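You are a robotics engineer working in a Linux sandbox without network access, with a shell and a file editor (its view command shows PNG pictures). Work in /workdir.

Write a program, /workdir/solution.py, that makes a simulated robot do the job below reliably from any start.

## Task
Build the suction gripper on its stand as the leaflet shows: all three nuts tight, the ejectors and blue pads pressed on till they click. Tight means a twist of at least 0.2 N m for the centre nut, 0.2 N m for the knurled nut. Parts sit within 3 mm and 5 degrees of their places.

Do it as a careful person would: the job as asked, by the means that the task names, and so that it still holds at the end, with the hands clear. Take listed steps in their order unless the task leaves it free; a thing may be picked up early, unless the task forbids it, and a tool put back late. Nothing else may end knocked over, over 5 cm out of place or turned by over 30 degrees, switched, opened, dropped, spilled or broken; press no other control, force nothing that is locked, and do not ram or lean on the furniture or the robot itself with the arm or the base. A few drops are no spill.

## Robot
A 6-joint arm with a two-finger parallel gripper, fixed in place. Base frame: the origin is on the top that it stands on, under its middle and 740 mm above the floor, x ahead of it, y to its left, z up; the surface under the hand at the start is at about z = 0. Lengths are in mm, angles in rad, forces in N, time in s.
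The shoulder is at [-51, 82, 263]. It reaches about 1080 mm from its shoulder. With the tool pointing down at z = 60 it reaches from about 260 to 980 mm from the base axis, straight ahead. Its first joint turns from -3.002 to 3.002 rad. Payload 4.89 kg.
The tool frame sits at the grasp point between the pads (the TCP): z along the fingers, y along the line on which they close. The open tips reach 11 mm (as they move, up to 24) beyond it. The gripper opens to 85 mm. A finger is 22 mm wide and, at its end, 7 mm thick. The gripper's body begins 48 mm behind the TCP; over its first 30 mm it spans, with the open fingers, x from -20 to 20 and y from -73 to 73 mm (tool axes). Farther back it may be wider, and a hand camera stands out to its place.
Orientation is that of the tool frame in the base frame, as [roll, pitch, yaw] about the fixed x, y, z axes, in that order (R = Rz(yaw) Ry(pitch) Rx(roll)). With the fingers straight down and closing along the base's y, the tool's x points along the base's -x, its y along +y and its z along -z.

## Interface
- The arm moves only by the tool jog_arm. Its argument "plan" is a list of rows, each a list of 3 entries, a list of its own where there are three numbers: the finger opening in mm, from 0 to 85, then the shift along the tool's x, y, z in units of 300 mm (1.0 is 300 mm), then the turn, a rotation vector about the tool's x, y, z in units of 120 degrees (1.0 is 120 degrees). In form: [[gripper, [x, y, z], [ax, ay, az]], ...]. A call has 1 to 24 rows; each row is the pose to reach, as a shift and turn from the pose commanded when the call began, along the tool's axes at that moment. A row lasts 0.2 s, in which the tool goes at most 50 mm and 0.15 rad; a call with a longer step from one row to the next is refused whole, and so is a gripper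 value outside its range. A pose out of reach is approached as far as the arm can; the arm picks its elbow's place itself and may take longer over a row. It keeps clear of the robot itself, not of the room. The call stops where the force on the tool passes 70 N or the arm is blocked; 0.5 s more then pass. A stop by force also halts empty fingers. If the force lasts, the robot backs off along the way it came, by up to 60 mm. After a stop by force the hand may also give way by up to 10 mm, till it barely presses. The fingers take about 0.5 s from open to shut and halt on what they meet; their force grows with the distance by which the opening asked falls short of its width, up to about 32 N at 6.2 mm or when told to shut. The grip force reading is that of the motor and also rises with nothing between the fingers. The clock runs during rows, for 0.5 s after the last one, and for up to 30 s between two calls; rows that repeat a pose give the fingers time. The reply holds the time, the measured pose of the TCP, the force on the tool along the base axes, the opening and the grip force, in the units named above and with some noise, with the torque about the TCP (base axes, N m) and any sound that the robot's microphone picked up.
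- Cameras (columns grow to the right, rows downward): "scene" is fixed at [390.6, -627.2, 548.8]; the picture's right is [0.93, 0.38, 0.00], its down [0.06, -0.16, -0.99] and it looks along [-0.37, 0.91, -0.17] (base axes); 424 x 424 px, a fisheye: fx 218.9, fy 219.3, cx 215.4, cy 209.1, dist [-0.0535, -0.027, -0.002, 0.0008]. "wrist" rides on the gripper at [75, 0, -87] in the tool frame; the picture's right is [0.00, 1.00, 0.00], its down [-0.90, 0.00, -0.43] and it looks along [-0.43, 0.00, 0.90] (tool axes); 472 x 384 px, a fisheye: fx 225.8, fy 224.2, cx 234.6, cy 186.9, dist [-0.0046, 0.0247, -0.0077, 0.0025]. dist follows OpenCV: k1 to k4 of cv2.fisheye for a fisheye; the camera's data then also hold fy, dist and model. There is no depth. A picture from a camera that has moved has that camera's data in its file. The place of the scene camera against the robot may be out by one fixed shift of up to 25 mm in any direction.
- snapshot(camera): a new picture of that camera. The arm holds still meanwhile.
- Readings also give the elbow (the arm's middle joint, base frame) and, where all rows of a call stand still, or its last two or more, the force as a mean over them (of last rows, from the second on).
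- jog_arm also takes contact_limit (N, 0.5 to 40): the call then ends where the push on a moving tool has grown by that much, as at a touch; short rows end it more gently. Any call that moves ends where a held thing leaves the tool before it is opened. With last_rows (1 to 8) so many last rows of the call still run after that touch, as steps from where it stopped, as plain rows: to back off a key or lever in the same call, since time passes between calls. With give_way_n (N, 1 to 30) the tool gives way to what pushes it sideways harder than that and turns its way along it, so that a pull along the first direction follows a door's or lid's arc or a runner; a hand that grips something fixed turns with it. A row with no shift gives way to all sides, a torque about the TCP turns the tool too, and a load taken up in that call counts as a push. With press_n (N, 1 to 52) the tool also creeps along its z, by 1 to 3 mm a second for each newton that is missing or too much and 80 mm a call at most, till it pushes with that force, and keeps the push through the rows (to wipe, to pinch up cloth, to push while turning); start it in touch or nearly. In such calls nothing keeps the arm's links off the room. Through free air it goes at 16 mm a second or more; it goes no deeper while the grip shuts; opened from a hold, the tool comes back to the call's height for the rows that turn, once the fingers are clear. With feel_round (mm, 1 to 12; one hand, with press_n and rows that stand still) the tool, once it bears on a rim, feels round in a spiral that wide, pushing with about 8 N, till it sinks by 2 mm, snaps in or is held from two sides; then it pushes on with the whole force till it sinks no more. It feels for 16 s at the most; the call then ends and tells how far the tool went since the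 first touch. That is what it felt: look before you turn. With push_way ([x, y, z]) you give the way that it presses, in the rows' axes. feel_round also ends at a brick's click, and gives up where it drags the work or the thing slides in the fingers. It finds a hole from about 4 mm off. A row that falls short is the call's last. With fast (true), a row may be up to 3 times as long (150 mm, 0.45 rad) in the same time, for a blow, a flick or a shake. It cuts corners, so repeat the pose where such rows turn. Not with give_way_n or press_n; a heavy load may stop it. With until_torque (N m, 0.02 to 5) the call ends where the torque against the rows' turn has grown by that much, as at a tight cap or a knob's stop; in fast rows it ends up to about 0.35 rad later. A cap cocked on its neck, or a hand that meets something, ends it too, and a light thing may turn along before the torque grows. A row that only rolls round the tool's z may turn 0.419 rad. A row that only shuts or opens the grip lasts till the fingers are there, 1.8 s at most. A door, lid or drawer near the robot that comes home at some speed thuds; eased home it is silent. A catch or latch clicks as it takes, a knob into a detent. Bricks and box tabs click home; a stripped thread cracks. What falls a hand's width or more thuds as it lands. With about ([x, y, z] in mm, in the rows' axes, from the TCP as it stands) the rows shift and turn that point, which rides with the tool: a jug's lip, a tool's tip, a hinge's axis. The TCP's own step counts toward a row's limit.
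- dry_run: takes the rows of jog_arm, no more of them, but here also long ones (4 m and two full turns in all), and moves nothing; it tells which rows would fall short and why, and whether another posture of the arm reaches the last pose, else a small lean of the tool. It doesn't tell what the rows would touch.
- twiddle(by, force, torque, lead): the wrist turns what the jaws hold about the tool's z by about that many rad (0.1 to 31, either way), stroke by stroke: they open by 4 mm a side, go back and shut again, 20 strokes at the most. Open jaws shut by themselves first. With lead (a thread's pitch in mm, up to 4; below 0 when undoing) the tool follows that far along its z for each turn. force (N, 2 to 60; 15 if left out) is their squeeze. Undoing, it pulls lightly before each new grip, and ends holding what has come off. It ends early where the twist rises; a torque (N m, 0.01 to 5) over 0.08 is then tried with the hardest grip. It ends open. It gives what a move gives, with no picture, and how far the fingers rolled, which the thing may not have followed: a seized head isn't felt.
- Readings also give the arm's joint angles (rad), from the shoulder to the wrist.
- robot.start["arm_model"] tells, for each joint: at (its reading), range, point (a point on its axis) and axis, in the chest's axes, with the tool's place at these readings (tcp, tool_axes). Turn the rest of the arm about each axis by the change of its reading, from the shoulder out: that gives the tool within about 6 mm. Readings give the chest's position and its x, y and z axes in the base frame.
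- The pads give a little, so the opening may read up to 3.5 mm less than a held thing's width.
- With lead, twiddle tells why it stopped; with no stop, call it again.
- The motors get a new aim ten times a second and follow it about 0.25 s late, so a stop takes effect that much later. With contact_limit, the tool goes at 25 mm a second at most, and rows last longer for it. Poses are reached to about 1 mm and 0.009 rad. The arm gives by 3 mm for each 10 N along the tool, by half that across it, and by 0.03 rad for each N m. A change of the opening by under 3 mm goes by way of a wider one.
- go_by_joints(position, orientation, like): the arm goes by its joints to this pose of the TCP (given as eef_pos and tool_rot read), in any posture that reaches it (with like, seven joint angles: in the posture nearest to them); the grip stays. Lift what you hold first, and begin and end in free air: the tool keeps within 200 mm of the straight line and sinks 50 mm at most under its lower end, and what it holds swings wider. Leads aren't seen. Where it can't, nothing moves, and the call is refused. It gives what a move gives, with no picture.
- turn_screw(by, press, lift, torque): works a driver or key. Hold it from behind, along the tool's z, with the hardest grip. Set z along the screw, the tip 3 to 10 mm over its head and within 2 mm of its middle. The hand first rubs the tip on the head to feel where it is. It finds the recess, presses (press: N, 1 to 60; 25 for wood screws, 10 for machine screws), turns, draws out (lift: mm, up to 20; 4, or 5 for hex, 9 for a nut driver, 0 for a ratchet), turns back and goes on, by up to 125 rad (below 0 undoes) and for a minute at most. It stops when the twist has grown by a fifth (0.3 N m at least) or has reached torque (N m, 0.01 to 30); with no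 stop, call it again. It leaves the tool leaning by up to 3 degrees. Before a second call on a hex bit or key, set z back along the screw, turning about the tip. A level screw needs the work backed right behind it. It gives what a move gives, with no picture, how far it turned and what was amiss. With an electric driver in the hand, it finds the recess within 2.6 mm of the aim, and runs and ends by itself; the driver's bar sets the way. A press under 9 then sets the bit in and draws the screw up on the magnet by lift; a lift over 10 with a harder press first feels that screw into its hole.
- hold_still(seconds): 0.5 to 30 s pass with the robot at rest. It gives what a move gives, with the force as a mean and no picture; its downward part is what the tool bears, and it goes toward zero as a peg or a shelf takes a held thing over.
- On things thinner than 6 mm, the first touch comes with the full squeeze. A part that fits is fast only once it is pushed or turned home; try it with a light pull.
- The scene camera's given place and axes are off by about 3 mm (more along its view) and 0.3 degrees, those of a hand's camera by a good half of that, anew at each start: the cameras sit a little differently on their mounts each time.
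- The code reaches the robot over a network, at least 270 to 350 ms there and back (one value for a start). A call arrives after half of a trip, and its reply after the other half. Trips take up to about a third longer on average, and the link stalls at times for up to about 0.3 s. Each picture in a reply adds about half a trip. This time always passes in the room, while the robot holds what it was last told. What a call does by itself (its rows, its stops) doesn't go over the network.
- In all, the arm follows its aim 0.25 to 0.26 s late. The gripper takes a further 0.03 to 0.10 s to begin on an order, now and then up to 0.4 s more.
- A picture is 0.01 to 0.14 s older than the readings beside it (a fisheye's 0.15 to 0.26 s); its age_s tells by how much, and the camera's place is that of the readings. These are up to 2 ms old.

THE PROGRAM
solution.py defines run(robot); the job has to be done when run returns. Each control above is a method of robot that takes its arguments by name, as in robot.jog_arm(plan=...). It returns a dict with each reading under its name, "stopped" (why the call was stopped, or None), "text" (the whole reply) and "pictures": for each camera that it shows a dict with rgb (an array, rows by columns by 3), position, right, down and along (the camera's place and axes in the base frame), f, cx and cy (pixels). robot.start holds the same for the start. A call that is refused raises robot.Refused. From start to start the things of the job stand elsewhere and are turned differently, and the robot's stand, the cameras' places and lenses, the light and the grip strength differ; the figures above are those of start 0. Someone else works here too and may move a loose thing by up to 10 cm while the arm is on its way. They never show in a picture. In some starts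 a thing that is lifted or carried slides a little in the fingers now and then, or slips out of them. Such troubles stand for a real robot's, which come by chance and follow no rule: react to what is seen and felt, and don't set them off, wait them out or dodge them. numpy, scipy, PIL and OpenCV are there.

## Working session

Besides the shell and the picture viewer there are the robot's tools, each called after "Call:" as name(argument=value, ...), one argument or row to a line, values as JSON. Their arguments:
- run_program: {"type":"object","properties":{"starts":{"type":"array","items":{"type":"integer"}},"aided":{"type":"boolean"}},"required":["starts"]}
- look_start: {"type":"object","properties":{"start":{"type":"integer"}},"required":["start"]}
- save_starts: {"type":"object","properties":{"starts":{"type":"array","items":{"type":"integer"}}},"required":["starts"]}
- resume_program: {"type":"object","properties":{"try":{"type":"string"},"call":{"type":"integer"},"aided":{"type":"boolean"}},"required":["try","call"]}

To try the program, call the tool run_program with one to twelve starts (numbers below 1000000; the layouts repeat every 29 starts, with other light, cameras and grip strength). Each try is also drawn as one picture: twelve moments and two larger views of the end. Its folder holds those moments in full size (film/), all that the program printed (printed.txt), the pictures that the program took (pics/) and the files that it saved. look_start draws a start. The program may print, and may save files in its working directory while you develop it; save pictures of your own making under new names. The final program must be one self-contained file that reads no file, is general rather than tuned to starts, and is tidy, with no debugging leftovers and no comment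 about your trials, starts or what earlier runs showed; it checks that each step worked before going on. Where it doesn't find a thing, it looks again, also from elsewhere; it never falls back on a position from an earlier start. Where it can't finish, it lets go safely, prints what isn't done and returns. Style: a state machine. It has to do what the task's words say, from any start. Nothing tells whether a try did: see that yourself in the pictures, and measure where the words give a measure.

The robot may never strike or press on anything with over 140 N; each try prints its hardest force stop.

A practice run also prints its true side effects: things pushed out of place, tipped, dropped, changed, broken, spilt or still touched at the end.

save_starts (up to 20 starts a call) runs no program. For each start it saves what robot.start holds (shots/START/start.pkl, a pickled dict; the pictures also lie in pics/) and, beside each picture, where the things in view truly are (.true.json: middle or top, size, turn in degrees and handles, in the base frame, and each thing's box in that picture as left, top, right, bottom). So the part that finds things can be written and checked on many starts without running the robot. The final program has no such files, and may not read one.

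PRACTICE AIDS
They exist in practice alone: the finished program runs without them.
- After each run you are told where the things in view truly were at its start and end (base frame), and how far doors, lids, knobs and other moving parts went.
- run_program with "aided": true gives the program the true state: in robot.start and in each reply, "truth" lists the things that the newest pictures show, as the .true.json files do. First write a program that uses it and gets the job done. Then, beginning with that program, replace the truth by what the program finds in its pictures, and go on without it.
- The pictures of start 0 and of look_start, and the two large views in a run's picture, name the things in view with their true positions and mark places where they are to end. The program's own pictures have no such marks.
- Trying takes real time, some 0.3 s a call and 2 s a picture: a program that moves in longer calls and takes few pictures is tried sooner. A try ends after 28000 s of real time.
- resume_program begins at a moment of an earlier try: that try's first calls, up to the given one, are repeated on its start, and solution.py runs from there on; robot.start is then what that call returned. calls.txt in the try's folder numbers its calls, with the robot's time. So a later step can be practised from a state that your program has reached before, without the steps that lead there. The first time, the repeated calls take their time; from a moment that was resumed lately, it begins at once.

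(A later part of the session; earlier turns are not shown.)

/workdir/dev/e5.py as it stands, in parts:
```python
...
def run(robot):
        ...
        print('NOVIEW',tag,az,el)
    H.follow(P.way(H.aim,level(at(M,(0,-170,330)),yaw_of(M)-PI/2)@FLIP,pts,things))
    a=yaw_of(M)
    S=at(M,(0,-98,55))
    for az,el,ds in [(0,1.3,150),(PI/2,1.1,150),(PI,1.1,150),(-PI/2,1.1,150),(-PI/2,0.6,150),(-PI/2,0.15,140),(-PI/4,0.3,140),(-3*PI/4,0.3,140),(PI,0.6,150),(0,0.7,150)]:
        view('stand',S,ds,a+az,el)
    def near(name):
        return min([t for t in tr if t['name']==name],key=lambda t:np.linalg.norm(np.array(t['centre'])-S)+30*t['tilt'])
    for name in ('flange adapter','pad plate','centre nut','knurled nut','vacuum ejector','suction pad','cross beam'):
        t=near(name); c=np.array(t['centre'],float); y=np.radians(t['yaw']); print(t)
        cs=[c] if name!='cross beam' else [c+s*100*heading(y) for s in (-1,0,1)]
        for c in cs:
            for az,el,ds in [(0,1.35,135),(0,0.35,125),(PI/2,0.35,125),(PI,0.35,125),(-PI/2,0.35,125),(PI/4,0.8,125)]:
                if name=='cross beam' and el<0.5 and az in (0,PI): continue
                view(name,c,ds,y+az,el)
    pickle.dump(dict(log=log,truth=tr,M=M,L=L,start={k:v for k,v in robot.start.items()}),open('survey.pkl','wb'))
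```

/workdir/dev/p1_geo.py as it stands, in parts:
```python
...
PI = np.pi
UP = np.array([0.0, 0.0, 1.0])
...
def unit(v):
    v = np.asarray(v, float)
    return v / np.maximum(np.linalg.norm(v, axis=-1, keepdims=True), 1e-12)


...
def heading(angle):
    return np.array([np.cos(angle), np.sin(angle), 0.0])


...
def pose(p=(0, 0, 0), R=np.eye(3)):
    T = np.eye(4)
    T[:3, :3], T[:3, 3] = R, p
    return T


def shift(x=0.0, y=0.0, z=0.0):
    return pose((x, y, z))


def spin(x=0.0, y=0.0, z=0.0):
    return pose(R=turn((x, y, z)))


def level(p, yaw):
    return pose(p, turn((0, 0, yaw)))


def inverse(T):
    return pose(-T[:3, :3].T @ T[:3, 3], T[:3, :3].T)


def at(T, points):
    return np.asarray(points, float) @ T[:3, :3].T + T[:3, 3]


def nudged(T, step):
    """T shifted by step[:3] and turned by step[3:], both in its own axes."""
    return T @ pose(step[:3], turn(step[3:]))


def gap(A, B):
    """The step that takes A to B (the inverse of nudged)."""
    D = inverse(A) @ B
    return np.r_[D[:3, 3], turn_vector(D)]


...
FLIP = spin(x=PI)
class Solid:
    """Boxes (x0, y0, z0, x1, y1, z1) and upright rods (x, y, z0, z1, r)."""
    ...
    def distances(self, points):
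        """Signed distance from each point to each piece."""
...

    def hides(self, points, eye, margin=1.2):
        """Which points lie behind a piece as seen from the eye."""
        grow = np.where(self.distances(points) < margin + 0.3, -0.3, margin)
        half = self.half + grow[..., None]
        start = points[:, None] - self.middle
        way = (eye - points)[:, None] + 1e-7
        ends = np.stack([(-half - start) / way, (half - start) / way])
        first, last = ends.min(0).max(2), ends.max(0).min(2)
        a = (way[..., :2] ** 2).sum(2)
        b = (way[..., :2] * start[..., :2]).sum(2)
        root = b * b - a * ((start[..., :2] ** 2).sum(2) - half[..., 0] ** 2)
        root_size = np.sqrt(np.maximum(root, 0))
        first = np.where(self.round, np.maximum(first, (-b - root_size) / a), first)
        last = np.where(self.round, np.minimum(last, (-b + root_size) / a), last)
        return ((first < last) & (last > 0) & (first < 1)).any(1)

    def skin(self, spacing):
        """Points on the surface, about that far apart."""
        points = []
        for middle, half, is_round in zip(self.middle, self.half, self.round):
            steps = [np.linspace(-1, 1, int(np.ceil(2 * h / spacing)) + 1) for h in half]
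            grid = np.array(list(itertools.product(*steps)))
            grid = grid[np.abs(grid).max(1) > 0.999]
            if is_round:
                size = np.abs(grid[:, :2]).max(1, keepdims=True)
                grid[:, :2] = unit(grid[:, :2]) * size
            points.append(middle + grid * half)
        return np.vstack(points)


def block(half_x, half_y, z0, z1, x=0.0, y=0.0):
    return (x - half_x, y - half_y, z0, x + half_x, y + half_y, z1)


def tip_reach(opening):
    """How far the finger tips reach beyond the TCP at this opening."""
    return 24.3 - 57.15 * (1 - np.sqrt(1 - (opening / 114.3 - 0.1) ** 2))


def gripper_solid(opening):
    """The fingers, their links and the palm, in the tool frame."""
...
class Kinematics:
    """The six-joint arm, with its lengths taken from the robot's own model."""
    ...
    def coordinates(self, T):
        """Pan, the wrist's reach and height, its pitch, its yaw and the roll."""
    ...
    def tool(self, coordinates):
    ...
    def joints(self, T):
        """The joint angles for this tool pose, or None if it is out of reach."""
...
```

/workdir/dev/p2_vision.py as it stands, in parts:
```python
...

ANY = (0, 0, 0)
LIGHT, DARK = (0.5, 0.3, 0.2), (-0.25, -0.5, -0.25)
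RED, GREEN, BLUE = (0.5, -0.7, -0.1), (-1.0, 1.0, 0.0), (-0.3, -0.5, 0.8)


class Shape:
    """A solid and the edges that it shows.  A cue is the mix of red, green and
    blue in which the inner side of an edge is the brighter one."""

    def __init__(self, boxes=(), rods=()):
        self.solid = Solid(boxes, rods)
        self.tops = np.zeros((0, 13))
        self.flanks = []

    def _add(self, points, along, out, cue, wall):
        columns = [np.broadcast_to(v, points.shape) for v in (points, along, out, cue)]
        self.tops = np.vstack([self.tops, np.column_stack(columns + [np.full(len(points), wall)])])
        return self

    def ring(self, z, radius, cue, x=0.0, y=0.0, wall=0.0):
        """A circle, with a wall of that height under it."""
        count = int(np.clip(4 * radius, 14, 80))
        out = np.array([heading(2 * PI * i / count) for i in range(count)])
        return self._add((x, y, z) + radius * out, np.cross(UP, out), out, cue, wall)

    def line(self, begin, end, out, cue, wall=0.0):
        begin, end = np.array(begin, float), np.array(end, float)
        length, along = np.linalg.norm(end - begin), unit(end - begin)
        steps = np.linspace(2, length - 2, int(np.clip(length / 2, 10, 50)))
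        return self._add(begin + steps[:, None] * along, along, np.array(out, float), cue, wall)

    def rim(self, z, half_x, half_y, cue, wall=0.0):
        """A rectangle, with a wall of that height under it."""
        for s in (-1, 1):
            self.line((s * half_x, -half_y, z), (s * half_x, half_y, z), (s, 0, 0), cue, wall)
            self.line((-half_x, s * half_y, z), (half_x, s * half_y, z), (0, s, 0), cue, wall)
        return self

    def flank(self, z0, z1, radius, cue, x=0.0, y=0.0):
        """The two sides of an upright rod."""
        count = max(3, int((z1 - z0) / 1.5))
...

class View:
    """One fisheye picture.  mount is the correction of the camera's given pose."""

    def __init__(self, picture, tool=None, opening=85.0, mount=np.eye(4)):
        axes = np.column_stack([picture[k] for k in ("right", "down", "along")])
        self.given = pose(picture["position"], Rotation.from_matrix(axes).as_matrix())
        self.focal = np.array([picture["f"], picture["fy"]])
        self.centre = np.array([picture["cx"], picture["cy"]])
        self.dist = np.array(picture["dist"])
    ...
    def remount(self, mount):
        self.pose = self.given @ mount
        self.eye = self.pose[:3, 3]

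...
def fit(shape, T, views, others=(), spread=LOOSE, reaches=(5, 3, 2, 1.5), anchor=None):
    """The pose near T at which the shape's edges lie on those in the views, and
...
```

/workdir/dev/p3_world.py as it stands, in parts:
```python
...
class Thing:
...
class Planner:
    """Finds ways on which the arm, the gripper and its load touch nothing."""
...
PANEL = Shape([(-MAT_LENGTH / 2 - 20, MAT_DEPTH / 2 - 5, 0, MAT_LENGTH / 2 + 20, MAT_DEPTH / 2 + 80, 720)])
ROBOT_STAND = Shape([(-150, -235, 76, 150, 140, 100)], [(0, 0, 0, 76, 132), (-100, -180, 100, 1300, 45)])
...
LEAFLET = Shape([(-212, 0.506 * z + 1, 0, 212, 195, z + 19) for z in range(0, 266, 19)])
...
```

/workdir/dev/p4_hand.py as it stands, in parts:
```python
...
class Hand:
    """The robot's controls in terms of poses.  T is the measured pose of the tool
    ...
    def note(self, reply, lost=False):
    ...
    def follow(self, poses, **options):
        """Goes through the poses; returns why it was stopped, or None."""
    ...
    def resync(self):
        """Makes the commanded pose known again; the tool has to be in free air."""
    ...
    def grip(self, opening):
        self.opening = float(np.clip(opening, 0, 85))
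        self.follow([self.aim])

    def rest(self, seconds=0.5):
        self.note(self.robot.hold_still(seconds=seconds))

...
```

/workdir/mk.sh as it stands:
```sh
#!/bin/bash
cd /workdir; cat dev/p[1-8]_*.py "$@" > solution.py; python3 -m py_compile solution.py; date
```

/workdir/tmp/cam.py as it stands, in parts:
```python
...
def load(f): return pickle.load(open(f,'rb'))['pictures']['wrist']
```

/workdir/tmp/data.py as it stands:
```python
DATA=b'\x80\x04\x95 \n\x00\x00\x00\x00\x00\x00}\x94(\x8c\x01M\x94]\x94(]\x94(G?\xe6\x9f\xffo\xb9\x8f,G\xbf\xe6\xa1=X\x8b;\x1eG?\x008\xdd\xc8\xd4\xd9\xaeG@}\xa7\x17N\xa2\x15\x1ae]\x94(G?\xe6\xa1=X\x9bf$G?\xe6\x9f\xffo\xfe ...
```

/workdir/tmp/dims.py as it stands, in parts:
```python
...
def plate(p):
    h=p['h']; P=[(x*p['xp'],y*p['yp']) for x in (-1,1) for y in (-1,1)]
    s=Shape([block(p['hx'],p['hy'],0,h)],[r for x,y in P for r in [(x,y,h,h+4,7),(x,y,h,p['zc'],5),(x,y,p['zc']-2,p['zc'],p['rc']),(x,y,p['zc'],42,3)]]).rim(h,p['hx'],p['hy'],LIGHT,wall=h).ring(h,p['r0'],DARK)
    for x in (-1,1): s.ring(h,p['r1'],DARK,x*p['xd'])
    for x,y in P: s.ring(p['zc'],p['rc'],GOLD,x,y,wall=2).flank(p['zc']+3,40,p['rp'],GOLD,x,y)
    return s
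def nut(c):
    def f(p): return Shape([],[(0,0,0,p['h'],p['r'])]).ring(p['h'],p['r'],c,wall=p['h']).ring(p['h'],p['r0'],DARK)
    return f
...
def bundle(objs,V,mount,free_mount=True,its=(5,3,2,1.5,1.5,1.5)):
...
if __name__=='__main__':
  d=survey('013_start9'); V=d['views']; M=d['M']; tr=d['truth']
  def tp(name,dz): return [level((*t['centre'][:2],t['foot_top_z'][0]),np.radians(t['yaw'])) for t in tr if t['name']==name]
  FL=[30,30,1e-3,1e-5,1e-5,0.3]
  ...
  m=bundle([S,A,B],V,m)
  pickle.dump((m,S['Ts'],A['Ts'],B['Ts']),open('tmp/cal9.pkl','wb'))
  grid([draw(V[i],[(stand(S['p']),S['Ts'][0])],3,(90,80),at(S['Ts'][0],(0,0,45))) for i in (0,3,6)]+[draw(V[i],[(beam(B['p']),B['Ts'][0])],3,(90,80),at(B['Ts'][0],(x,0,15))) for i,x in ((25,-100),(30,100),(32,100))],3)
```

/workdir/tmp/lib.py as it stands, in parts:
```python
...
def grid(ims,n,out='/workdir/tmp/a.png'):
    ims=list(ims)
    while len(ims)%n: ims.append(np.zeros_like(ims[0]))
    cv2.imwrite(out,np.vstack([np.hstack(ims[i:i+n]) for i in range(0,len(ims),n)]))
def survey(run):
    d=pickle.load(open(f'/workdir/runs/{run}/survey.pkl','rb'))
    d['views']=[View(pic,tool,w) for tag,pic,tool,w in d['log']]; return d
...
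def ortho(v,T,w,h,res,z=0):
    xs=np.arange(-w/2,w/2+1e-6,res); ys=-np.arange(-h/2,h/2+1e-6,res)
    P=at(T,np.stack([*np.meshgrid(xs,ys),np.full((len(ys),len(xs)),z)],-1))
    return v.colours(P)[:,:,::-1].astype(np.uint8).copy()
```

View /workdir/tmp/a.png

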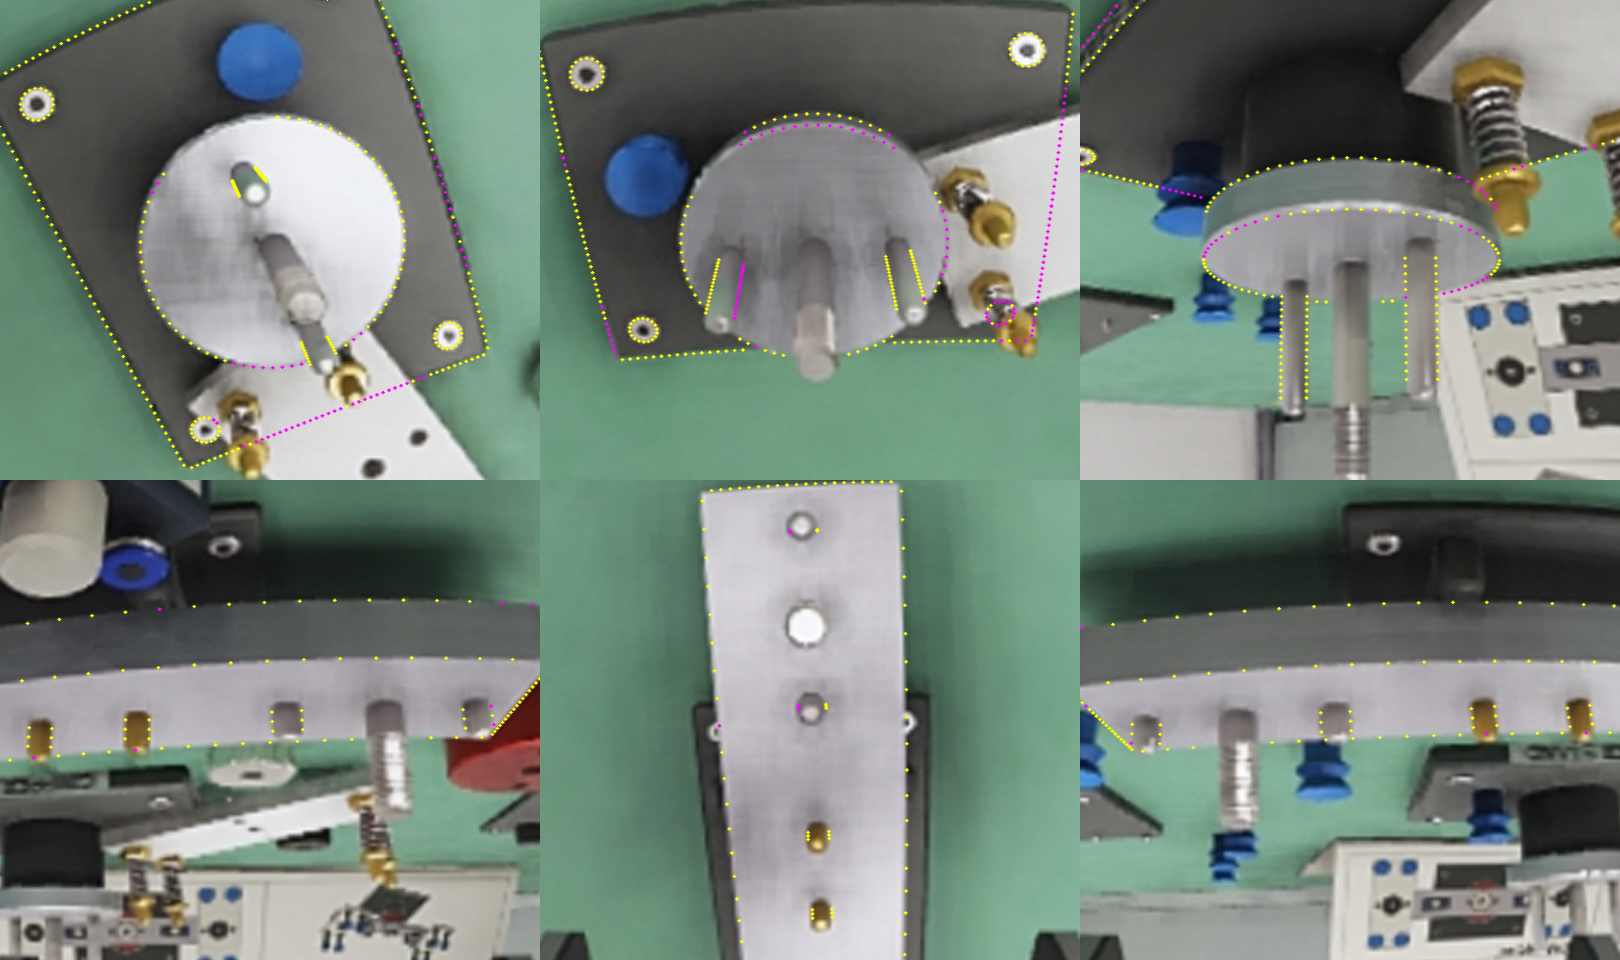

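```bash
cd /workdir && cat > tmp/v5.py <<'E'
__name__='x'
exec(open('/workdir/tmp/dims.py').read())
d=survey('013_start9'); V=d['views']; tr=d['truth']
m,ST,AT,BT=pickle.load(open('tmp/cal9.pkl','rb'))
def tp(name): return [level((*t['centre'][:2],t['foot_top_z'][0]),np.radians(t['yaw'])) for t in tr if t['name']==name]
FL=[30,30,1e-3,1e-5,1e-5,0.3]
P=dict(name='plate',f=plate,p=dict(h=8,hx=28,hy=62,r0=4.25,r1=3.25,xd=19,xp=17,yp=50,zc=32,rc=6.5,rp=3),free=[],Ts=[level((484,161,7),np.radians(153))@spin(x=-0.1),level((411,-40,2),np.radians(98))],spread=[10,10,10,.2,.2,.2],far=260)
for v in V: v.remount(m)
for k in range(2):
  P['Ts'][k]=max((fit(plate(P['p']),P['Ts'][k]@spin(x=a),[v for v in V if np.linalg.norm(v.eye-P['Ts'][k][:3,3])<200],reaches=(10,7,5,3,2)) for a in (-.1,0,0.1,0.2)),key=lambda r:r[1])[0]
N=dict(name='cnut',f=nut((1,0,0)),p=dict(h=15,r=14,r0=4.5),free=[],Ts=tp('centre nut'),spread=FL)
Kn=dict(name='knut',f=nut(DARK),p=dict(h=15,r=14,r0=4.5),free=[],Ts=tp('knurled nut'),spread=FL)
E=dict(name='ej',f=ej,p=dict(hx=19,hy=9,h=24,zt=36,rt=6,xr=13,zr=29,rr=4.5),free=[],Ts=tp('vacuum ejector'),spread=FL)
D=dict(name='pad',f=pad,p=dict(h=21,r=10,rs=6,z1=12,r1=9),free=[],Ts=tp('suction pad'),spread=FL)
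O=[P,N,Kn,E,D]
bundle(O,V,m,False,(5,3,2))
for o in O: o['free']=list(o['p'])
bundle(O,V,m,False)
def side(i,T,w,z0,z1,res=0.15):
    A=T@shift(z=(z0+z1)/2)@spin(x=PI/2); im=ortho(V[i],A,w,z1-z0,res)
    for z in range(int(np.ceil(z0/5))*5,z1,5):
        y=int((z1-z)/res); cv2.line(im,(0,y),(im.shape[1],y),(0,0,255) if z%10==0 else (0,200,255),1); cv2.putText(im,str(z),(2,y-2),0,0.4,(0,0,255),1)
    for x in range(-30,31,10): cv2.line(im,(int((x+w/2)/res),0),(int((x+w/2)/res),12),(0,0,255),1)
    return im
pads=sorted(D['Ts'],key=lambda T:np.linalg.norm(T[:3,3]-V[32].eye))
def face(T,i): e=V[i].eye-T[:3,3]; return level(T[:3,3],np.arctan2(e[1],e[0])+PI/2)
Ej=min(E['Ts'],key=lambda T:T[0,3])
grid([side(6,ST[0],70,40,110),side(32,BT[0]@shift(122),70,-10,60),side(32,BT[0]@shift(64),70,-10,60),side(15,P['Ts'][0]@shift(y=50) if at(inverse(P['Ts'][0]),V[15].eye)[1]>0 else P['Ts'][0]@shift(y=-50),70,-10,60),side(21,Ej,70,-10,60),side(32,face(pads[0],32),70,-10,60)],3)
E
python3 tmp/v5.py
```

```text
rms 0.41892739940191404 mount [ 0.89  1.39 -5.15 -0.1  -0.15  0.07]
plate {} [([486.7, 162.81, 7.26], np.float64(152.83), np.float64(6.36)), ([412.1, -39.04, 1.97], np.float64(98.05), np.float64(1.91))]
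cnut {} [([540.5, 106.15, -0.0], np.float64(-140.67), np.float64(0.0))]
knut {} [([297.0, -219.0, 0.0], np.float64(-42.0), np.float64(0.0)), ([435.15, 180.14, -0.0], np.float64(-58.97), np.float64(0.0))]
ej {} [([659.22, 12.54, -0.0], np.float64(-12.18), np.float64(0.0)), ([899.0, 374.0, 0.0], np.float64(-170.0), np.float64(0.0))]
pad {} [([552.0, 499.0, 0.0], np.float64(53.0), np.float64(0.0)), ([673.88, 259.99, -0.0], np.float64(79.67), np.float64(0.0)), ([615.0, 389.0, 0.0], np.float64(88.0), np.float64(0.0)), ([594.0, 438.0, 0.0], np.float64(156.0), np.float64(0.0)), ([753.47, 286.83, -0.0], np.float64(-163.57), np.float64(0.0)), ([749.0, 424.0, 8.0], np.float64(-34.0), np.float64(0.0)), ([588.96, 249.29, 10.0], np.float64(-146.91), np.float64(0.0)), ([741.0, 484.0, 8.0], np.float64(24.0), np.float64(0.0))]
rms 0.287844423395897 mount [ 0.89  1.39 -5.15 -0.09 -0.16  0.07]
plate {'h': 7.56, 'hx': 28.08, 'hy': 61.88, 'r0': 4.21, 'r1': 3.18, 'xd': 18.98, 'xp': 17.0, 'yp': 50.93, 'zc': 32.73, 'rc': 5.83, 'rp': 2.8} [([486.66, 162.73, 7.6], np.float64(152.79), np.float64(6.4)), ([411.96, -39.05, 2.34], np.float64(98.02), np.float64(1.95))]
cnut {'h': 14.45, 'r': 13.67, 'r0': 4.15} [([540.62, 106.32, -0.0], np.float64(-137.73), np.float64(0.0))]
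knut {'h': 14.17, 'r': 13.9, 'r0': 4.94} [([297.0, -219.0, 0.0], np.float64(-42.0), np.float64(0.0)), ([435.08, 180.39, -0.0], np.float64(-57.88), np.float64(0.0))]
ej {'hx': 18.65, 'hy': 8.83, 'h': 25.2, 'zt': 34.92, 'rt': 6.04, 'xr': 12.98, 'zr': 28.87, 'rr': 4.65} [([659.19, 12.52, -0.0], np.float64(-12.04), np.float64(0.0)), ([899.0, 374.0, 0.0], np.float64(-170.0), np.float64(0.0))]
pad {'h': 20.41, 'r': 10.12, 'rs': 6.36, 'z1': 10.73, 'r1': 9.72} [([552.0, 499.0, 0.0], np.float64(53.0), np.float64(0.0)), ([673.78, 260.25, -0.0], np.float64(79.12), np.float64(0.0)), ([615.0, 389.0, 0.0], np.float64(88.0), np.float64(0.0)), ([594.0, 438.0, 0.0], np.float64(156.0), np.float64(0.0)), ([753.54, 287.28, -0.0], np.float64(-164.85), np.float64(0.0)), ([749.0, 424.0, 8.0], np.float64(-34.0), np.float64(0.0)), ([588.9, 249.31, 10.0], np.float64(-146.58), np.float64(0.0)), ([741.0, 484.0, 8.0], np.float64(24.0), np.float64(0.0))]
```

View /workdir/tmp/a.png

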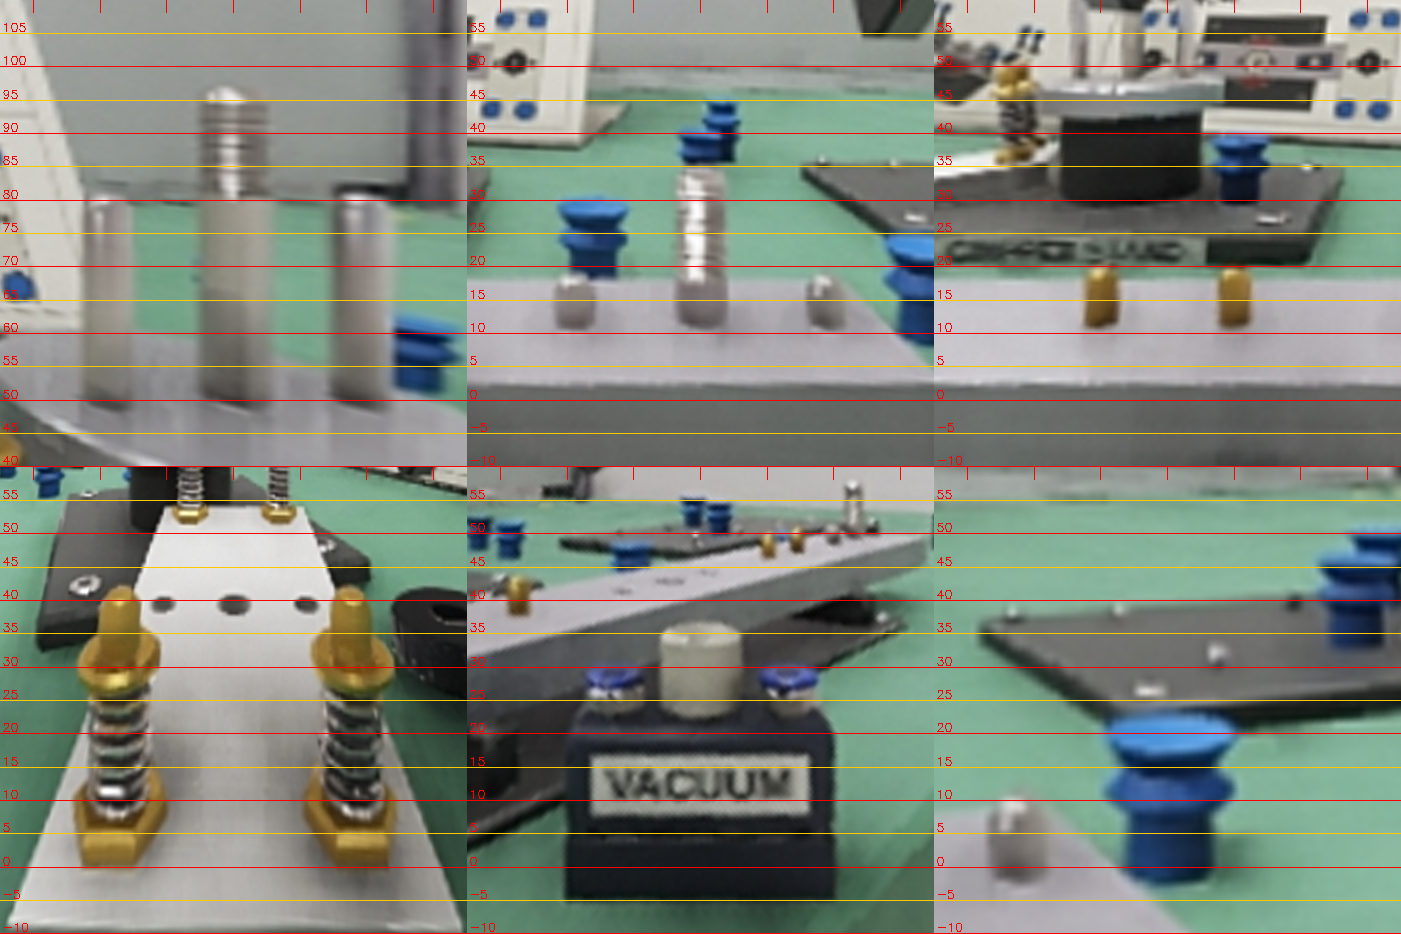

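```bash
cd /workdir && python3 - <<'E'
s=open('dev/p1_geo.py').read()
a=s.index('    def hides(self'); b=s.index('    def skin(self')
s=s[:a]+'''    def _crossings(self, points, eye, grow):
        """Where the line from each point (0) to the eye (1) enters and leaves each piece."""
        half = self.half + grow
        start = points[:, None] - self.middle
        way = (eye - points)[:, None] + 1e-7
        ends = np.stack([(-half - start) / way, (half - start) / way])
        first, last = ends.min(0).max(2), ends.max(0).min(2)
        a = (way[..., :2] ** 2).sum(2)
        b = (way[..., :2] * start[..., :2]).sum(2)
        root = b * b - a * ((start[..., :2] ** 2).sum(2) - half[..., 0] ** 2)
        root = np.sqrt(np.maximum(root, 0))
        return (np.where(self.round, np.maximum(first, (-b - root) / a), first),
                np.where(self.round, np.minimum(last, (-b + root) / a), last))

    def hides(self, points, eye, margin=1.2):
        """Which points lie behind a piece as seen from the eye."""
        grow = np.where(self.distances(points) < margin + 0.3, -0.45, margin)
        first, last = self._crossings(points, eye, grow[..., None])
        return ((first < last) & (last > 0) & (first < 1)).any(1)

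    def covers(self, points, eye):
        """Which points lie within the silhouette as seen from the eye."""
        first, last = self._crossings(points, eye, 0.0)
        return (first < last).any(1)

'''+s[b:]
open('dev/p1_geo.py','w').write(s)

s=open('dev/p2_vision.py').read()
a=s.index('ANY = '); b=s.index('class View')
s=s[:a]+'''ANY = (0, 0, 0)
LIGHT, PALE, DARK = (0.5, 0.3, 0.2), (0.7, -0.2, 0.4), (-0.25, -0.5, -0.25)
RED, GREEN, BLUE, GOLD = (0.5, -0.7, -0.1), (-1.0, 1.0, 0.0), (-0.3, -0.5, 0.8), (0.4, 0.3, -0.8)
HOLE = (-0.8, -0.1, -0.1)


def circle(z, radius, x=0.0, y=0.0):
    """Points, tangents and outward directions."""
    count = int(np.clip(4 * radius, 14, 80))
    out = np.array([heading(2 * PI * i / count) for i in range(count)])
    return (x, y, z) + radius * out, np.cross(UP, out), out


def segment(begin, end):
    """Points and tangents."""
    begin, end = np.array(begin, float), np.array(end, float)
    length, along = np.linalg.norm(end - begin), unit(end - begin)
    steps = np.linspace(2, length - 2, int(np.clip(length / 2, 8, 60)))
    return begin + steps[:, None] * along, np.tile(along, (len(steps), 1))


class Shape:
    """A solid and the edges that it shows.  A cue is the mix of red, green and
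    blue in which the inner side of an edge is the brighter one."""

    def __init__(self, boxes=(), rods=()):
        self.solid = Solid(boxes, rods)
        self.tops, self.corners, self.flanks = np.zeros((0, 13)), np.zeros((0, 9)), np.zeros((0, 7))

    @staticmethod
    def _rows(table, *columns):
        count = len(columns[0])
        return np.vstack([table, np.hstack([np.broadcast_to(c, (count, np.shape(c)[-1])) for c in columns])])

    def ring(self, z, radius, cue, x=0.0, y=0.0, wall=0.0):
        """A circle on a top face, with a wall of that height under it."""
        self.tops = self._rows(self.tops, *circle(z, radius, x, y), cue, [wall])
        return self

    def line(self, begin, end, out, cue, wall=0.0):
        self.tops = self._rows(self.tops, *segment(begin, end), out, cue, [wall])
        return self

    def rim(self, z, half_x, half_y, cue, wall=0.0):
        """A rectangle round a top face, with a wall of that height under it."""
        for s in (-1, 1):
            self.line((s * half_x, -half_y, z), (s * half_x, half_y, z), (s, 0, 0), cue, wall)
            self.line((-half_x, s * half_y, z), (half_x, s * half_y, z), (0, s, 0), cue, wall)
        return self

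    def flank(self, z0, z1, radius, cue, x=0.0, y=0.0):
        """The two sides of an upright rod."""
        heights = np.linspace(z0, z1, max(3, int((z1 - z0) / 1.5)))
        self.flanks = self._rows(self.flanks, np.outer(heights, UP) + (x, y, 0), [radius], cue)
        return self

    def silhouette(self, cue, pieces):
        """The outline of these pieces of the solid, from whatever side it is seen."""
        for i in pieces:
            (x, y, z), half = self.solid.middle[i], self.solid.half[i]
            if self.solid.round[i]:
                corners = [circle(z + s * half[2], half[0], x, y)[:2] for s in (-1, 1)]
                if half[2] > 3:
                    self.flank(z - half[2] + 1, z + half[2] - 1, half[0], cue, x, y)
            else:
                ends = [np.array(signs) for signs in itertools.product((-1, 1), repeat=3)]
                corners = [segment(a * half + (x, y, z), b * half + (x, y, z))
                           for a, b in itertools.combinations(ends, 2) if a @ b == 1]
            for points, along in corners:
                self.corners = self._rows(self.corners, points, along, cue)
        return self

    def _top_edges(self, eye, pixel):
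        """A wall that faces the eye has a foot, and a crease that may not show;
        the two are left out where they blur into one."""
        rows = self.tops[unit(eye - self.tops[:, :3])[:, 2] > 0.2]
        wall, sight = rows[:, 12].copy(), eye - rows[:, :3]
        rows[:, 12] = 1
        facing = (sight * rows[:, 6:9]).sum(1)
        width = wall * facing / np.hypot(facing, sight[:, 2]) / np.linalg.norm(sight, axis=1) / pixel
        feet, creases = rows[width > 2.8], rows[width > 2.8]
        feet[:, 2] -= wall[width > 2.8]
        creases[:, 9:] = 0
        return [rows[width < 0.5], feet, creases]

    def _flank_edges(self, eye):
        toward = (eye - self.flanks[:, :3]) * (1, 1, 0)
        ratio = self.flanks[:, 3:4] / np.maximum(np.linalg.norm(toward, axis=1, keepdims=True), 1e-6)
        seen = ratio[:, 0] < 0.4
        flanks, toward, ratio = self.flanks[seen], unit(toward[seen]), ratio[seen]
        for side in (-1, 1):
            out = ratio * toward + side * np.sqrt(1 - ratio ** 2) * np.cross(UP, toward)
            yield np.column_stack([flanks[:, :3] + flanks[:, 3:4] * out, 0 * out + UP,
                                   out, flanks[:, 4:], np.ones(len(out))])

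    def _silhouette_edges(self, eye):
        points = self.corners[:, :3]
        out = unit(np.cross(self.corners[:, 3:6], eye - points))
        left, right = (self.solid.covers(points + s * out, eye) for s in (-0.1, 0.1))
        out[right] *= -1
        return np.column_stack([self.corners[:, :6], out, self.corners[:, 6:], np.ones(len(out))])[left != right]

    def edges(self, eye, pixel):
        """Rows of point, tangent, outward direction, cue and whether the edge has to show."""
        return np.vstack([*self._top_edges(eye, pixel), *self._flank_edges(eye), self._silhouette_edges(eye)])


'''+s[b:]
open('dev/p2_vision.py','w').write(s)
E
cat > dev/p5_parts.py <<'E'


# ----------------------------------------------------------------- the parts

SIDES = (-1, 1)
DOWELS = 19.0
BEAM_STUDS, EJECTOR_SEATS, POSTS = 122.0, 64.0, list(itertools.product((-17.0, 17.0), (-51.0, 51.0)))


def drilled(shape, z):
    shape.ring(z, 4.2, HOLE)
    for s in SIDES:
        shape.ring(z, 3.2, HOLE, s * DOWELS)
    return shape


def stand_shape():
    shape = Shape([block(70, 55, 0, 10)], [(0, 0, 10, 40, 27), (0, 0, 40, 50, 31), (0, 0, 50, 97, 3.9)]
                  + [(s * DOWELS, 0, 50, 81, 3) for s in SIDES])
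    shape.rim(8.5, 69.8, 54.9, DARK, wall=8.5).ring(50, 30.9, LIGHT, wall=10).flank(53, 93, 3.8, ANY)
    for s in SIDES:
        shape.flank(53, 78, 2.9, ANY, s * DOWELS)
        shape.ring(11.5, 4.6, LIGHT, s * 57, -42).ring(11.5, 4.6, LIGHT, s * 57, 42)
    return shape


def beam_shape():
    studs = [(s * BEAM_STUDS, 0, 12, 35, 3.9) for s in SIDES]
    dowels = [(s * BEAM_STUDS + t * DOWELS, 0, 12, 19, 2.9) for s in SIDES for t in SIDES]
    pins = [(s * EJECTOR_SEATS + t * 10, 0, 12, 20, 2.4) for s in SIDES for t in SIDES]
    shape = drilled(Shape([block(150, 20, 0, 12)], studs + dowels + pins).rim(11.8, 150, 20, PALE, wall=11.8), 11.8)
    for x, *_ in pins:
        shape.flank(13, 18, 2.35, GOLD, x).ring(19, 2.2, GOLD, x, wall=7)
    return shape


def plate_shape():
    rods = [(x, y, *piece) for x, y in POSTS
            for piece in ((8, 12, 7.5), (12, 31, 4.8), (31, 33, 5.9), (33, 42, 2.8))]
    shape = drilled(Shape([block(28, 62, 0, 8)], rods).rim(7.8, 28, 62, PALE, wall=7.8), 7.8)
    for x, y in POSTS:
        shape.ring(32.8, 5.85, GOLD, x, y, wall=2).flank(36, 40, 2.8, GOLD, x, y)
    return shape


def ejector_shape():
    shape = Shape([block(18.8, 8.9, 0, 24)], [(0, 0, 24, 35.5, 6)] + [(s * 13, 0, 24, 29, 4.6) for s in SIDES])
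    shape.silhouette(DARK, [0]).ring(35, 6, (1, 0, 0), wall=11).flank(26, 33, 6, (1, 0, 0))
    return shape.ring(29, 4.6, BLUE, -13).ring(29, 4.6, BLUE, 13)


STAND, BEAM, PLATE, EJECTOR = stand_shape(), beam_shape(), plate_shape(), ejector_shape()
ADAPTER = drilled(Shape(rods=[(0, 0, 0.2, 19.8, 27.7)]).silhouette(RED, [0]), 19.8)
CENTRE_NUT = Shape(rods=[(0, 0, 0, 14.5, 13.8)]).ring(14.5, 13.7, PALE, wall=14.5).ring(14.5, 4.2, HOLE)
KNURLED_NUT = Shape(rods=[(0, 0, 0, 14.3, 13.9)]).silhouette(DARK, [0])
PAD = Shape(rods=[(0, 0, 0, 9, 6.4), (0, 0, 10.8, 11.8, 9.7), (0, 0, 19.5, 20.5, 10.1), (0, 0, 9, 19.5, 7.4)])
PAD.silhouette(BLUE, [0, 1, 2])
E
cat > dev/e6.py <<'E'
import pickle
def run(robot):
    np.set_printoptions(precision=2,suppress=True,linewidth=170)
    H=Hand(robot); K=Kinematics(robot.start); P=Planner(K)
    d=pickle.loads(DATA); M=np.array(d['M']); L=np.array(d['L'])
    H.mount=nudged(np.eye(4),np.array([0.89,1.39,-5.15,-0.09/57.3,-0.15/57.3,0.08/57.3]))
    S=level((548.79,230.4,0),np.radians(44.95))
    things=[Thing('table',Shape([block(640,350,-40,0)]),M),Thing('panel',PANEL,M),Thing('mount',ROBOT_STAND,np.eye(4)),Thing('leaflet',LEAFLET,L),Thing('stand',STAND,S)]
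    P.home=K.coordinates(pose(at(M,(0,-150,250)),FLIP[:3,:3]))
    pts=gripper_solid(85).skin(25); log=[]
    def show(tag,ref):
        r=H.reply; g=gap(ref,H.T@inverse(show.held))
        print(f"{tag}: off {g[:3]} deg {np.degrees(g[3:])} F {ref[:3,:3].T@H.force} w {H.width} | {r['stopped']} | {r.get('sound')}")
    def go(T):
        w=P.way(H.aim,T,pts,things); s=H.follow(w); H.resync()
        if s: print('STOP',s)
    def look(tag):
        v=H.look(); log.append((tag,v)); return v
    def pick(shape,T,width,tipz,yaws=(0,PI)):
        cands=[T@spin(z=a)@shift(z=tipz+tip_reach(width))@FLIP for a in yaws]
        G=min((g for g in cands if K.joints(g) is not None),key=lambda g:abs(K.joints(g)[5]))
        H.opening=min(85,width+14)
        go(shift(z=110)@G); H.line(shift(z=45)@G,20); H.rest(0.5)
        v=look('pre'); T2,q=fit(shape,T,[v],spread=(5,5,0.5,.02,.02,.1)); print('fit',gap(T,T2),q)
        G=T2@inverse(T)@G
        s=H.line(G,10,contact_limit=8); print('down',s,gap(G,H.T))
        H.grip(0); print('width',H.width,H.reply['grip_force'],gap(G,H.T)[:3],H.force)
        held=inverse(H.T)@T2
        H.line(shift(z=70)@G,15); H.rest(0.5); print('weight',H.force)
        v=look('held'); T3,q=fit(shape,v.tool@held,[v],spread=(3,3,1,.05,.05,.05)); print('inhand',gap(v.tool@held,T3),q, 'tool-frame',(inverse(v.tool)@T3)[:3,3])
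        show.held=inverse(v.tool)@T3
        return show.held
    def hover(goal,held,h):
        goal=min((goal@spin(z=a) for a in (0,PI)),key=lambda g:abs(K.joints(g@inverse(held))[5]))
        H.line(pose(np.r_[H.aim[:2,3],160],H.aim[:3,:3]),30)
        A=goal@inverse(held); go(pose(np.r_[A[:2,3],160],A[:3,:3])); H.line(shift(z=h+4)@A,15); return goal
    def trial(goal,held,h,offs,depth):
        for dx,dy,da in offs:
            A=goal@shift(dx,dy)@spin(z=np.radians(da))@inverse(held)
            H.line(shift(z=h+3)@A,5); H.resync(); H.line(shift(z=h+2)@A); show(f'  over {dx,dy,da}',goal)
            H.line(shift(z=h-depth)@A,2,contact_limit=8); show('     in',goal)
            H.line(shift(z=h+3)@A,5)
    def seat(goal,held,h,n=12):
        A=goal@inverse(held); H.line(shift(z=h+3)@A,5); H.resync(); H.line(shift(z=h+2)@A)
        H.line(shift(z=-6)@A,2,contact_limit=n); show('seat',goal); print(H.reply['text'])
    def leave(width):
        H.grip(width+10); H.line(shift(z=70)@H.aim,15); H.resync(); look('left')
    held=pick(ADAPTER,level((487.66,33.08,0),np.radians(140.53)),56,4,(PI/2,-PI/2))
    g=hover(S@shift(z=50),held,47); look('hover')
    trial(g,held,47,[(0,0,0),(1,0,0),(0,1.5,0),(2,0,0),(0,-2.7,0)],7)
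    trial(g,held,47,[(0,0,0),(0,0,3),(0,0,-5)],24)
    seat(g,held,47); leave(56)
    held=pick(BEAM,level((668.98,110.24,16),np.radians(45.01)),40,1.5)
    g=hover(S@shift(z=70),held,27); look('hover'); seat(g,held,27); leave(40)
    held=pick(CENTRE_NUT,level((540.6,106.3,0),0),28,2.5,np.arange(8)*PI/4)
    g=hover(S@shift(z=82),held,15); look('hover'); seat(g,held,15,6)
    for i in range(6):
        r=H.note(robot.twiddle(by=25,force=15,torque=0.4,lead=1.25),lost=True); show('twiddle',g); print(r['text'])
        if r['stopped'] or i==3: break
    leave(28)
    pickle.dump([(t,v.rgb,v.given,v.tool) for t,v in log],open('log.pkl','wb'))
E
./mk.sh tmp/data.py dev/e6.py
```

```text
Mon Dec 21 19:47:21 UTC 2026
```

Call:
run_program(
  starts=[9],
)

```text
start 9: the program ran to its end; ended at 309 s after 103 calls; force stops 0; side effects: none; picture: runs/014_start9/film.png
truly, at the start (base frame, mm): flange adapter middle [487.0, 33.0, 10.0], turned 141.0 degrees; cross beam middle [668.0, 110.0, 33.0], turned 45.0 degrees; pad plate middle [411.0, -40.0, 23.0], turned 98.0 degrees; pad plate middle [484.0, 161.0, 28.0], turned 153.0 degrees; centre nut middle [540.0, 106.0, 7.0], turned -141.0 degrees; knurled nut middle [297.0, -219.0, 7.0], turned -42.0 degrees; knurled nut middle [434.0, 180.0, 7.0], turned -60.0 degrees; vacuum ejector middle [658.0, 12.0, 18.0], turned -12.0 degrees; vacuum ejector middle [899.0, 374.0, 18.0], turned -170.0 degrees; suction pad middle [552.0, 499.0, 10.0], turned 53.0 degrees; suction pad middle [673.0, 260.0, 10.0], turned 80.0 degrees; suction pad middle [615.0, 389.0, 10.0], turned 88.0 degrees; suction pad middle [594.0, 438.0, 10.0], turned 156.0 degrees; suction pad middle [753.0, 287.0, 10.0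], turned -164.0 degrees; suction pad middle [749.0, 424.0, 18.0], turned -34.0 degrees; suction pad middle [588.0, 249.0, 20.0], turned -149.0 degrees
truly, at the end (base frame, mm): flange adapter middle [548.0, 230.0, 60.0], turned 45.0 degrees; cross beam middle [548.0, 230.0, 87.0], turned 45.0 degrees; pad plate middle [411.0, -40.0, 23.0], turned 98.0 degrees; pad plate middle [484.0, 161.0, 28.0], turned 153.0 degrees; centre nut middle [548.0, 230.0, 89.0], turned 38.0 degrees; knurled nut middle [297.0, -219.0, 7.0], turned -42.0 degrees; knurled nut middle [434.0, 180.0, 7.0], turned -60.0 degrees; vacuum ejector middle [658.0, 12.0, 18.0], turned -12.0 degrees; suction pad middle [552.0, 499.0, 10.0], turned 53.0 degrees; suction pad middle [673.0, 260.0, 10.0], turned 80.0 degrees; suction pad middle [615.0, 389.0, 10.0], turned 88.0 degrees; suction pad middle [594.0, 438.0, 10.0], turned 156.0 degrees; suction pad middle [753.0, 287.0, 10.0], turned -164.0 degrees; leaflet middle [296.0, 375.0, 132.0], turned 33.0 degrees
[-1.62  0.86 24.68]
seat: off [-0.78 -2.73 14.28] deg [ 0.1   2.14 -0.04] F [-0.85 -0.14  0.6 ] w 27.4 | stopped in row 4: the force on the tool changed by as much as was asked; the commanded pose now lies on the row's line, as far along as the tool got | None
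time_s: 142.1
eef_pos: [549.1, 228.0, 121.0]
tool_rot: [3.126, -0.017, -2.344]
wrist_force: [-0.5, -0.7, 0.6]
moment: [-0.03, 0.0, 0.0]
width: 27.4
grip_force: 39.7
joint angles: [0.185, 0.396, 0.0, 2.005, 2.379, 1.569, -0.613]
elbow: [218.7, 34.0, 653.4]
joints allow a turn about the tool's z of: [3.665, -2.443]
chest position: [0.1, -0.1, 262.7]
chest axes: [[1.0, 0.0, 0.0], [0.0, 1.0, 0.0], [0.0, 0.0, 1.0]]
stopped in row 4: the force on the tool changed by as much as was asked; the commanded pose now lies on the row's line, as far along as the tool got
twiddle: off [-1.99  1.68 10.15] deg [ -0.1   -2.21 169.91] F [ 0.09 -0.06  0.11] w 40.7 | None | None
time_s: 203.7
eef_pos: [548.4, 229.9, 116.8]
tool_rot: [-3.129, 0.021, 0.623]
wrist_force: [0.5, -1.9, 0.2]
mean force: [0.11, 0.02, 0.11]
moment: [-0.01, 0.0, 0.05]
width: 40.7
grip_force: 0.1
joint angles: [0.188, 0.405, 0.0, 2.007, 2.388, 1.569, 2.705]
elbow: [222.8, 35.2, 654.2]
chest position: [0.1, -0.1, 262.7]
chest axes: [[1.0, 0.0, 0.0], [0.0, 1.0, 0.0], [0.0, 0.0, 1.0]]
fingers rolled: 19.024
strokes: 7
twiddle: off [-1.37  1.69  5.96] deg [  0.04  -2.39 169.22] F [-0.2  -0.07 -0.1 ] w 38.9 | None | None
time_s: 273.2
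eef_pos: [548.9, 230.3, 112.6]
tool_rot: [-3.127, 0.023, 0.611]
wrist_force: [0.0, 0.6, -0.9]
mean force: [-0.09, -0.19, -0.1]
moment: [0.0, -0.01, 0.06]
width: 38.9
grip_force: 0.0
joint angles: [0.188, 0.415, 0.0, 2.007, 2.395, 1.569, 2.719]
elbow: [224.1, 39.8, 652.1]
chest position: [0.1, -0.1, 262.7]
chest axes: [[1.0, 0.0, 0.0], [0.0, 1.0, 0.0], [0.0, 0.0, 1.0]]
fingers rolled: 18.85
strokes: 7
twiddle: off [-0.4  -1.24  4.89] deg [ -0.21   3.07 -31.02] F [-0.18 -0.16 -0.05] w 38.9 | the twist at the wrist rose to the torque asked for | None
time_s: 304.9
eef_pos: [548.7, 230.4, 111.6]
tool_rot: [-3.138, -0.03, -2.885]
wrist_force: [0.2, -0.3, -0.6]
mean force: [-0.01, -0.24, -0.05]
moment: [-0.01, -0.01, 0.01]
width: 38.9
grip_force: 0.0
joint angles: [0.192, 0.417, 0.0, 2.004, 2.393, 1.576, -0.065]
elbow: [226.8, 40.0, 651.8]
chest position: [0.1, -0.1, 262.7]
chest axes: [[1.0, 0.0, 0.0], [0.0, 1.0, 0.0], [0.0, 0.0, 1.0]]
fingers rolled: 3.194
strokes: 4
stopped: the twist at the wrist rose to the torque asked for
```

```bash
cd /workdir; grep -v -E '^(time_s|eef_pos|tool_rot|wrist_f|moment|width:|grip_f|joint|elbow|chest|mean f|stopped in)' runs/014_start9/printed.txt | sed 's/stopped in row \([0-9]*\): the force on the tool changed.*got/TOUCH \1/' | cut -c1-200
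```

```text
fit [ 0.01  0.09 -0.38  0.02  0.01 -0.  ] 0.9466666666666667
down None [ 0.32  0.49 -0.2   0.    0.   -0.  ]
width 55.3 39.6 [ 0.39  0.57 -0.4 ] [-0.09 -0.01  0.15]
weight [ 0.    0.37 -0.87]
inhand [ 1.77 -0.02  0.27 -0.   -0.01  0.01] 0.8828125 tool-frame [-0.47  1.21 23.91]
  over (0, 0, 0): off [-0.75 -0.58 49.27] deg [1.02 0.74 0.08] F [-0.21 -0.64 -0.8 ] w 55.3 | None | None
     in: off [-1.31 -0.86 40.27] deg [1.02 0.74 0.08] F [ 0.49  0.21 -1.  ] w 55.3 | None | None
  over (1, 0, 0): off [-0.49 -0.98 49.47] deg [0.9  0.97 0.08] F [-0.42  0.57 -2.9 ] w 55.3 | None | None
     in: off [ 0.01 -0.37 46.07] deg [0.85 0.97 0.08] F [-0.07 -0.21  0.4 ] w 55.3 | TOUCH 5 | None
  over (0, 1.5, 0): off [-0.49  1.   49.27] deg [0.9  0.97 0.08] F [-0.07  0.21 -0.8 ] w 55.3 | None | None
     in: off [-0.68  1.21 46.67] deg [0.73 0.74 0.14] F [0.21 0.92 0.3 ] w 55.3 | TOUCH 5 | None
  over (2, 0, 0): off [ 0.95 -0.65 48.97] deg [ 1.02  0.91 -0.21] F [-0.21  0.92 -1.6 ] w 55.3 | None | None
     in: off [ 1.09 -0.65 46.67] deg [ 1.02  0.91 -0.21] F [ 0.   -0.57 -0.6 ] w 55.3 | TOUCH 4 | None
  over (0, -2.7, 0): off [-0.58 -3.01 49.37] deg [ 0.79  0.86 -0.09] F [ 0.14 -0.99 -1.  ] w 55.3 | None | None
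     in: off [-0.23 -2.94 46.77] deg [ 0.79  0.86 -0.09] F [-0.85 -0.14  1.1 ] w 55.3 | TOUCH 4 | None
  over (0, 0, 0): off [ 0.07 -1.26 48.97] deg [ 0.91  0.97 -0.09] F [ 0.   -0.42 -1.  ] w 55.3 | None | None
     in: off [-0.37 -0.96 22.87] deg [ 0.79  0.86 -0.09] F [ 0.21  0.07 -1.7 ] w 55.3 | None | None
  over (0, 0, 3): off [-1.15 -0.84 48.87] deg [0.88 0.99 3.  ] F [-0.78  0.64 -0.6 ] w 55.3 | None | None
     in: off [-1.18 -0.76 31.17] deg [0.88 0.88 3.  ] F [ 0.92 -0.49  0.3 ] w 55.3 | TOUCH 12 | None
  over (0, 0, -5): off [-0.85 -0.7  49.27] deg [ 0.95  0.93 -5.02] F [-0.42 -0.28 -1.5 ] w 55.3 | None | None
     in: off [-1.2  -0.96 30.47] deg [ 0.83  0.94 -5.02] F [ 0.42 -0.28  0.6 ] w 55.3 | TOUCH 12 | None
seat: off [-0.84 -0.91 -0.13] deg [0.9  0.97 0.14] F [-0.57  0.57 -0.2 ] w 55.3 | TOUCH 4 | None
fit [-0.01 -0.06  0.36 -0.   -0.   -0.  ] 1.0
down None [-0.58 -0.67  0.55  0.    0.    0.  ]
width 39.9 40.0 [-0.51 -0.46  0.45] [-0.52  0.1   0.55]
weight [-0.1  -0.15 -4.11]
inhand [-0.11  0.72 -0.03 -0.   -0.   -0.  ] 0.9917355371900827 tool-frame [ 0.7   1.11 23.57]
seat: off [-0.47 -2.14 26.83] deg [-0.08 -0.53 -0.02] F [ 0.14  0.57 -3.5 ] w 39.9 | TOUCH 5 | None
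fit [-0.42 -0.1   0.2   0.01 -0.   -0.03] 0.6818181818181818
down None [-0.05 -0.29  2.2  -0.    0.   -0.  ]
width 27.4 39.6 [-0.05 -0.19  2.1 ] [-0.08  0.02  0.4 ]
weight [ 0.09 -0.04 -0.34]
inhand [ 1.59  0.72 -0.58 -0.01 -0.02 -0.01] 0.5573770491803278 tool-frame [-1.62  0.86 24.68]
seat: off [-0.78 -2.73 14.28] deg [ 0.1   2.14 -0.04] F [-0.85 -0.14  0.6 ] w 27.4 | TOUCH 4 | None
twiddle: off [-1.99  1.68 10.15] deg [ -0.1   -2.21 169.91] F [ 0.09 -0.06  0.11] w 40.7 | None | None
fingers rolled: 19.024
strokes: 7
twiddle: off [-1.37  1.69  5.96] deg [  0.04  -2.39 169.22] F [-0.2  -0.07 -0.1 ] w 38.9 | None | None
fingers rolled: 18.85
strokes: 7
twiddle: off [-0.4  -1.24  4.89] deg [ -0.21   3.07 -31.02] F [-0.18 -0.16 -0.05] w 38.9 | the twist at the wrist rose to the torque asked for | None
fingers rolled: 3.194
strokes: 4
stopped: the twist at the wrist rose to the torque asked for
```

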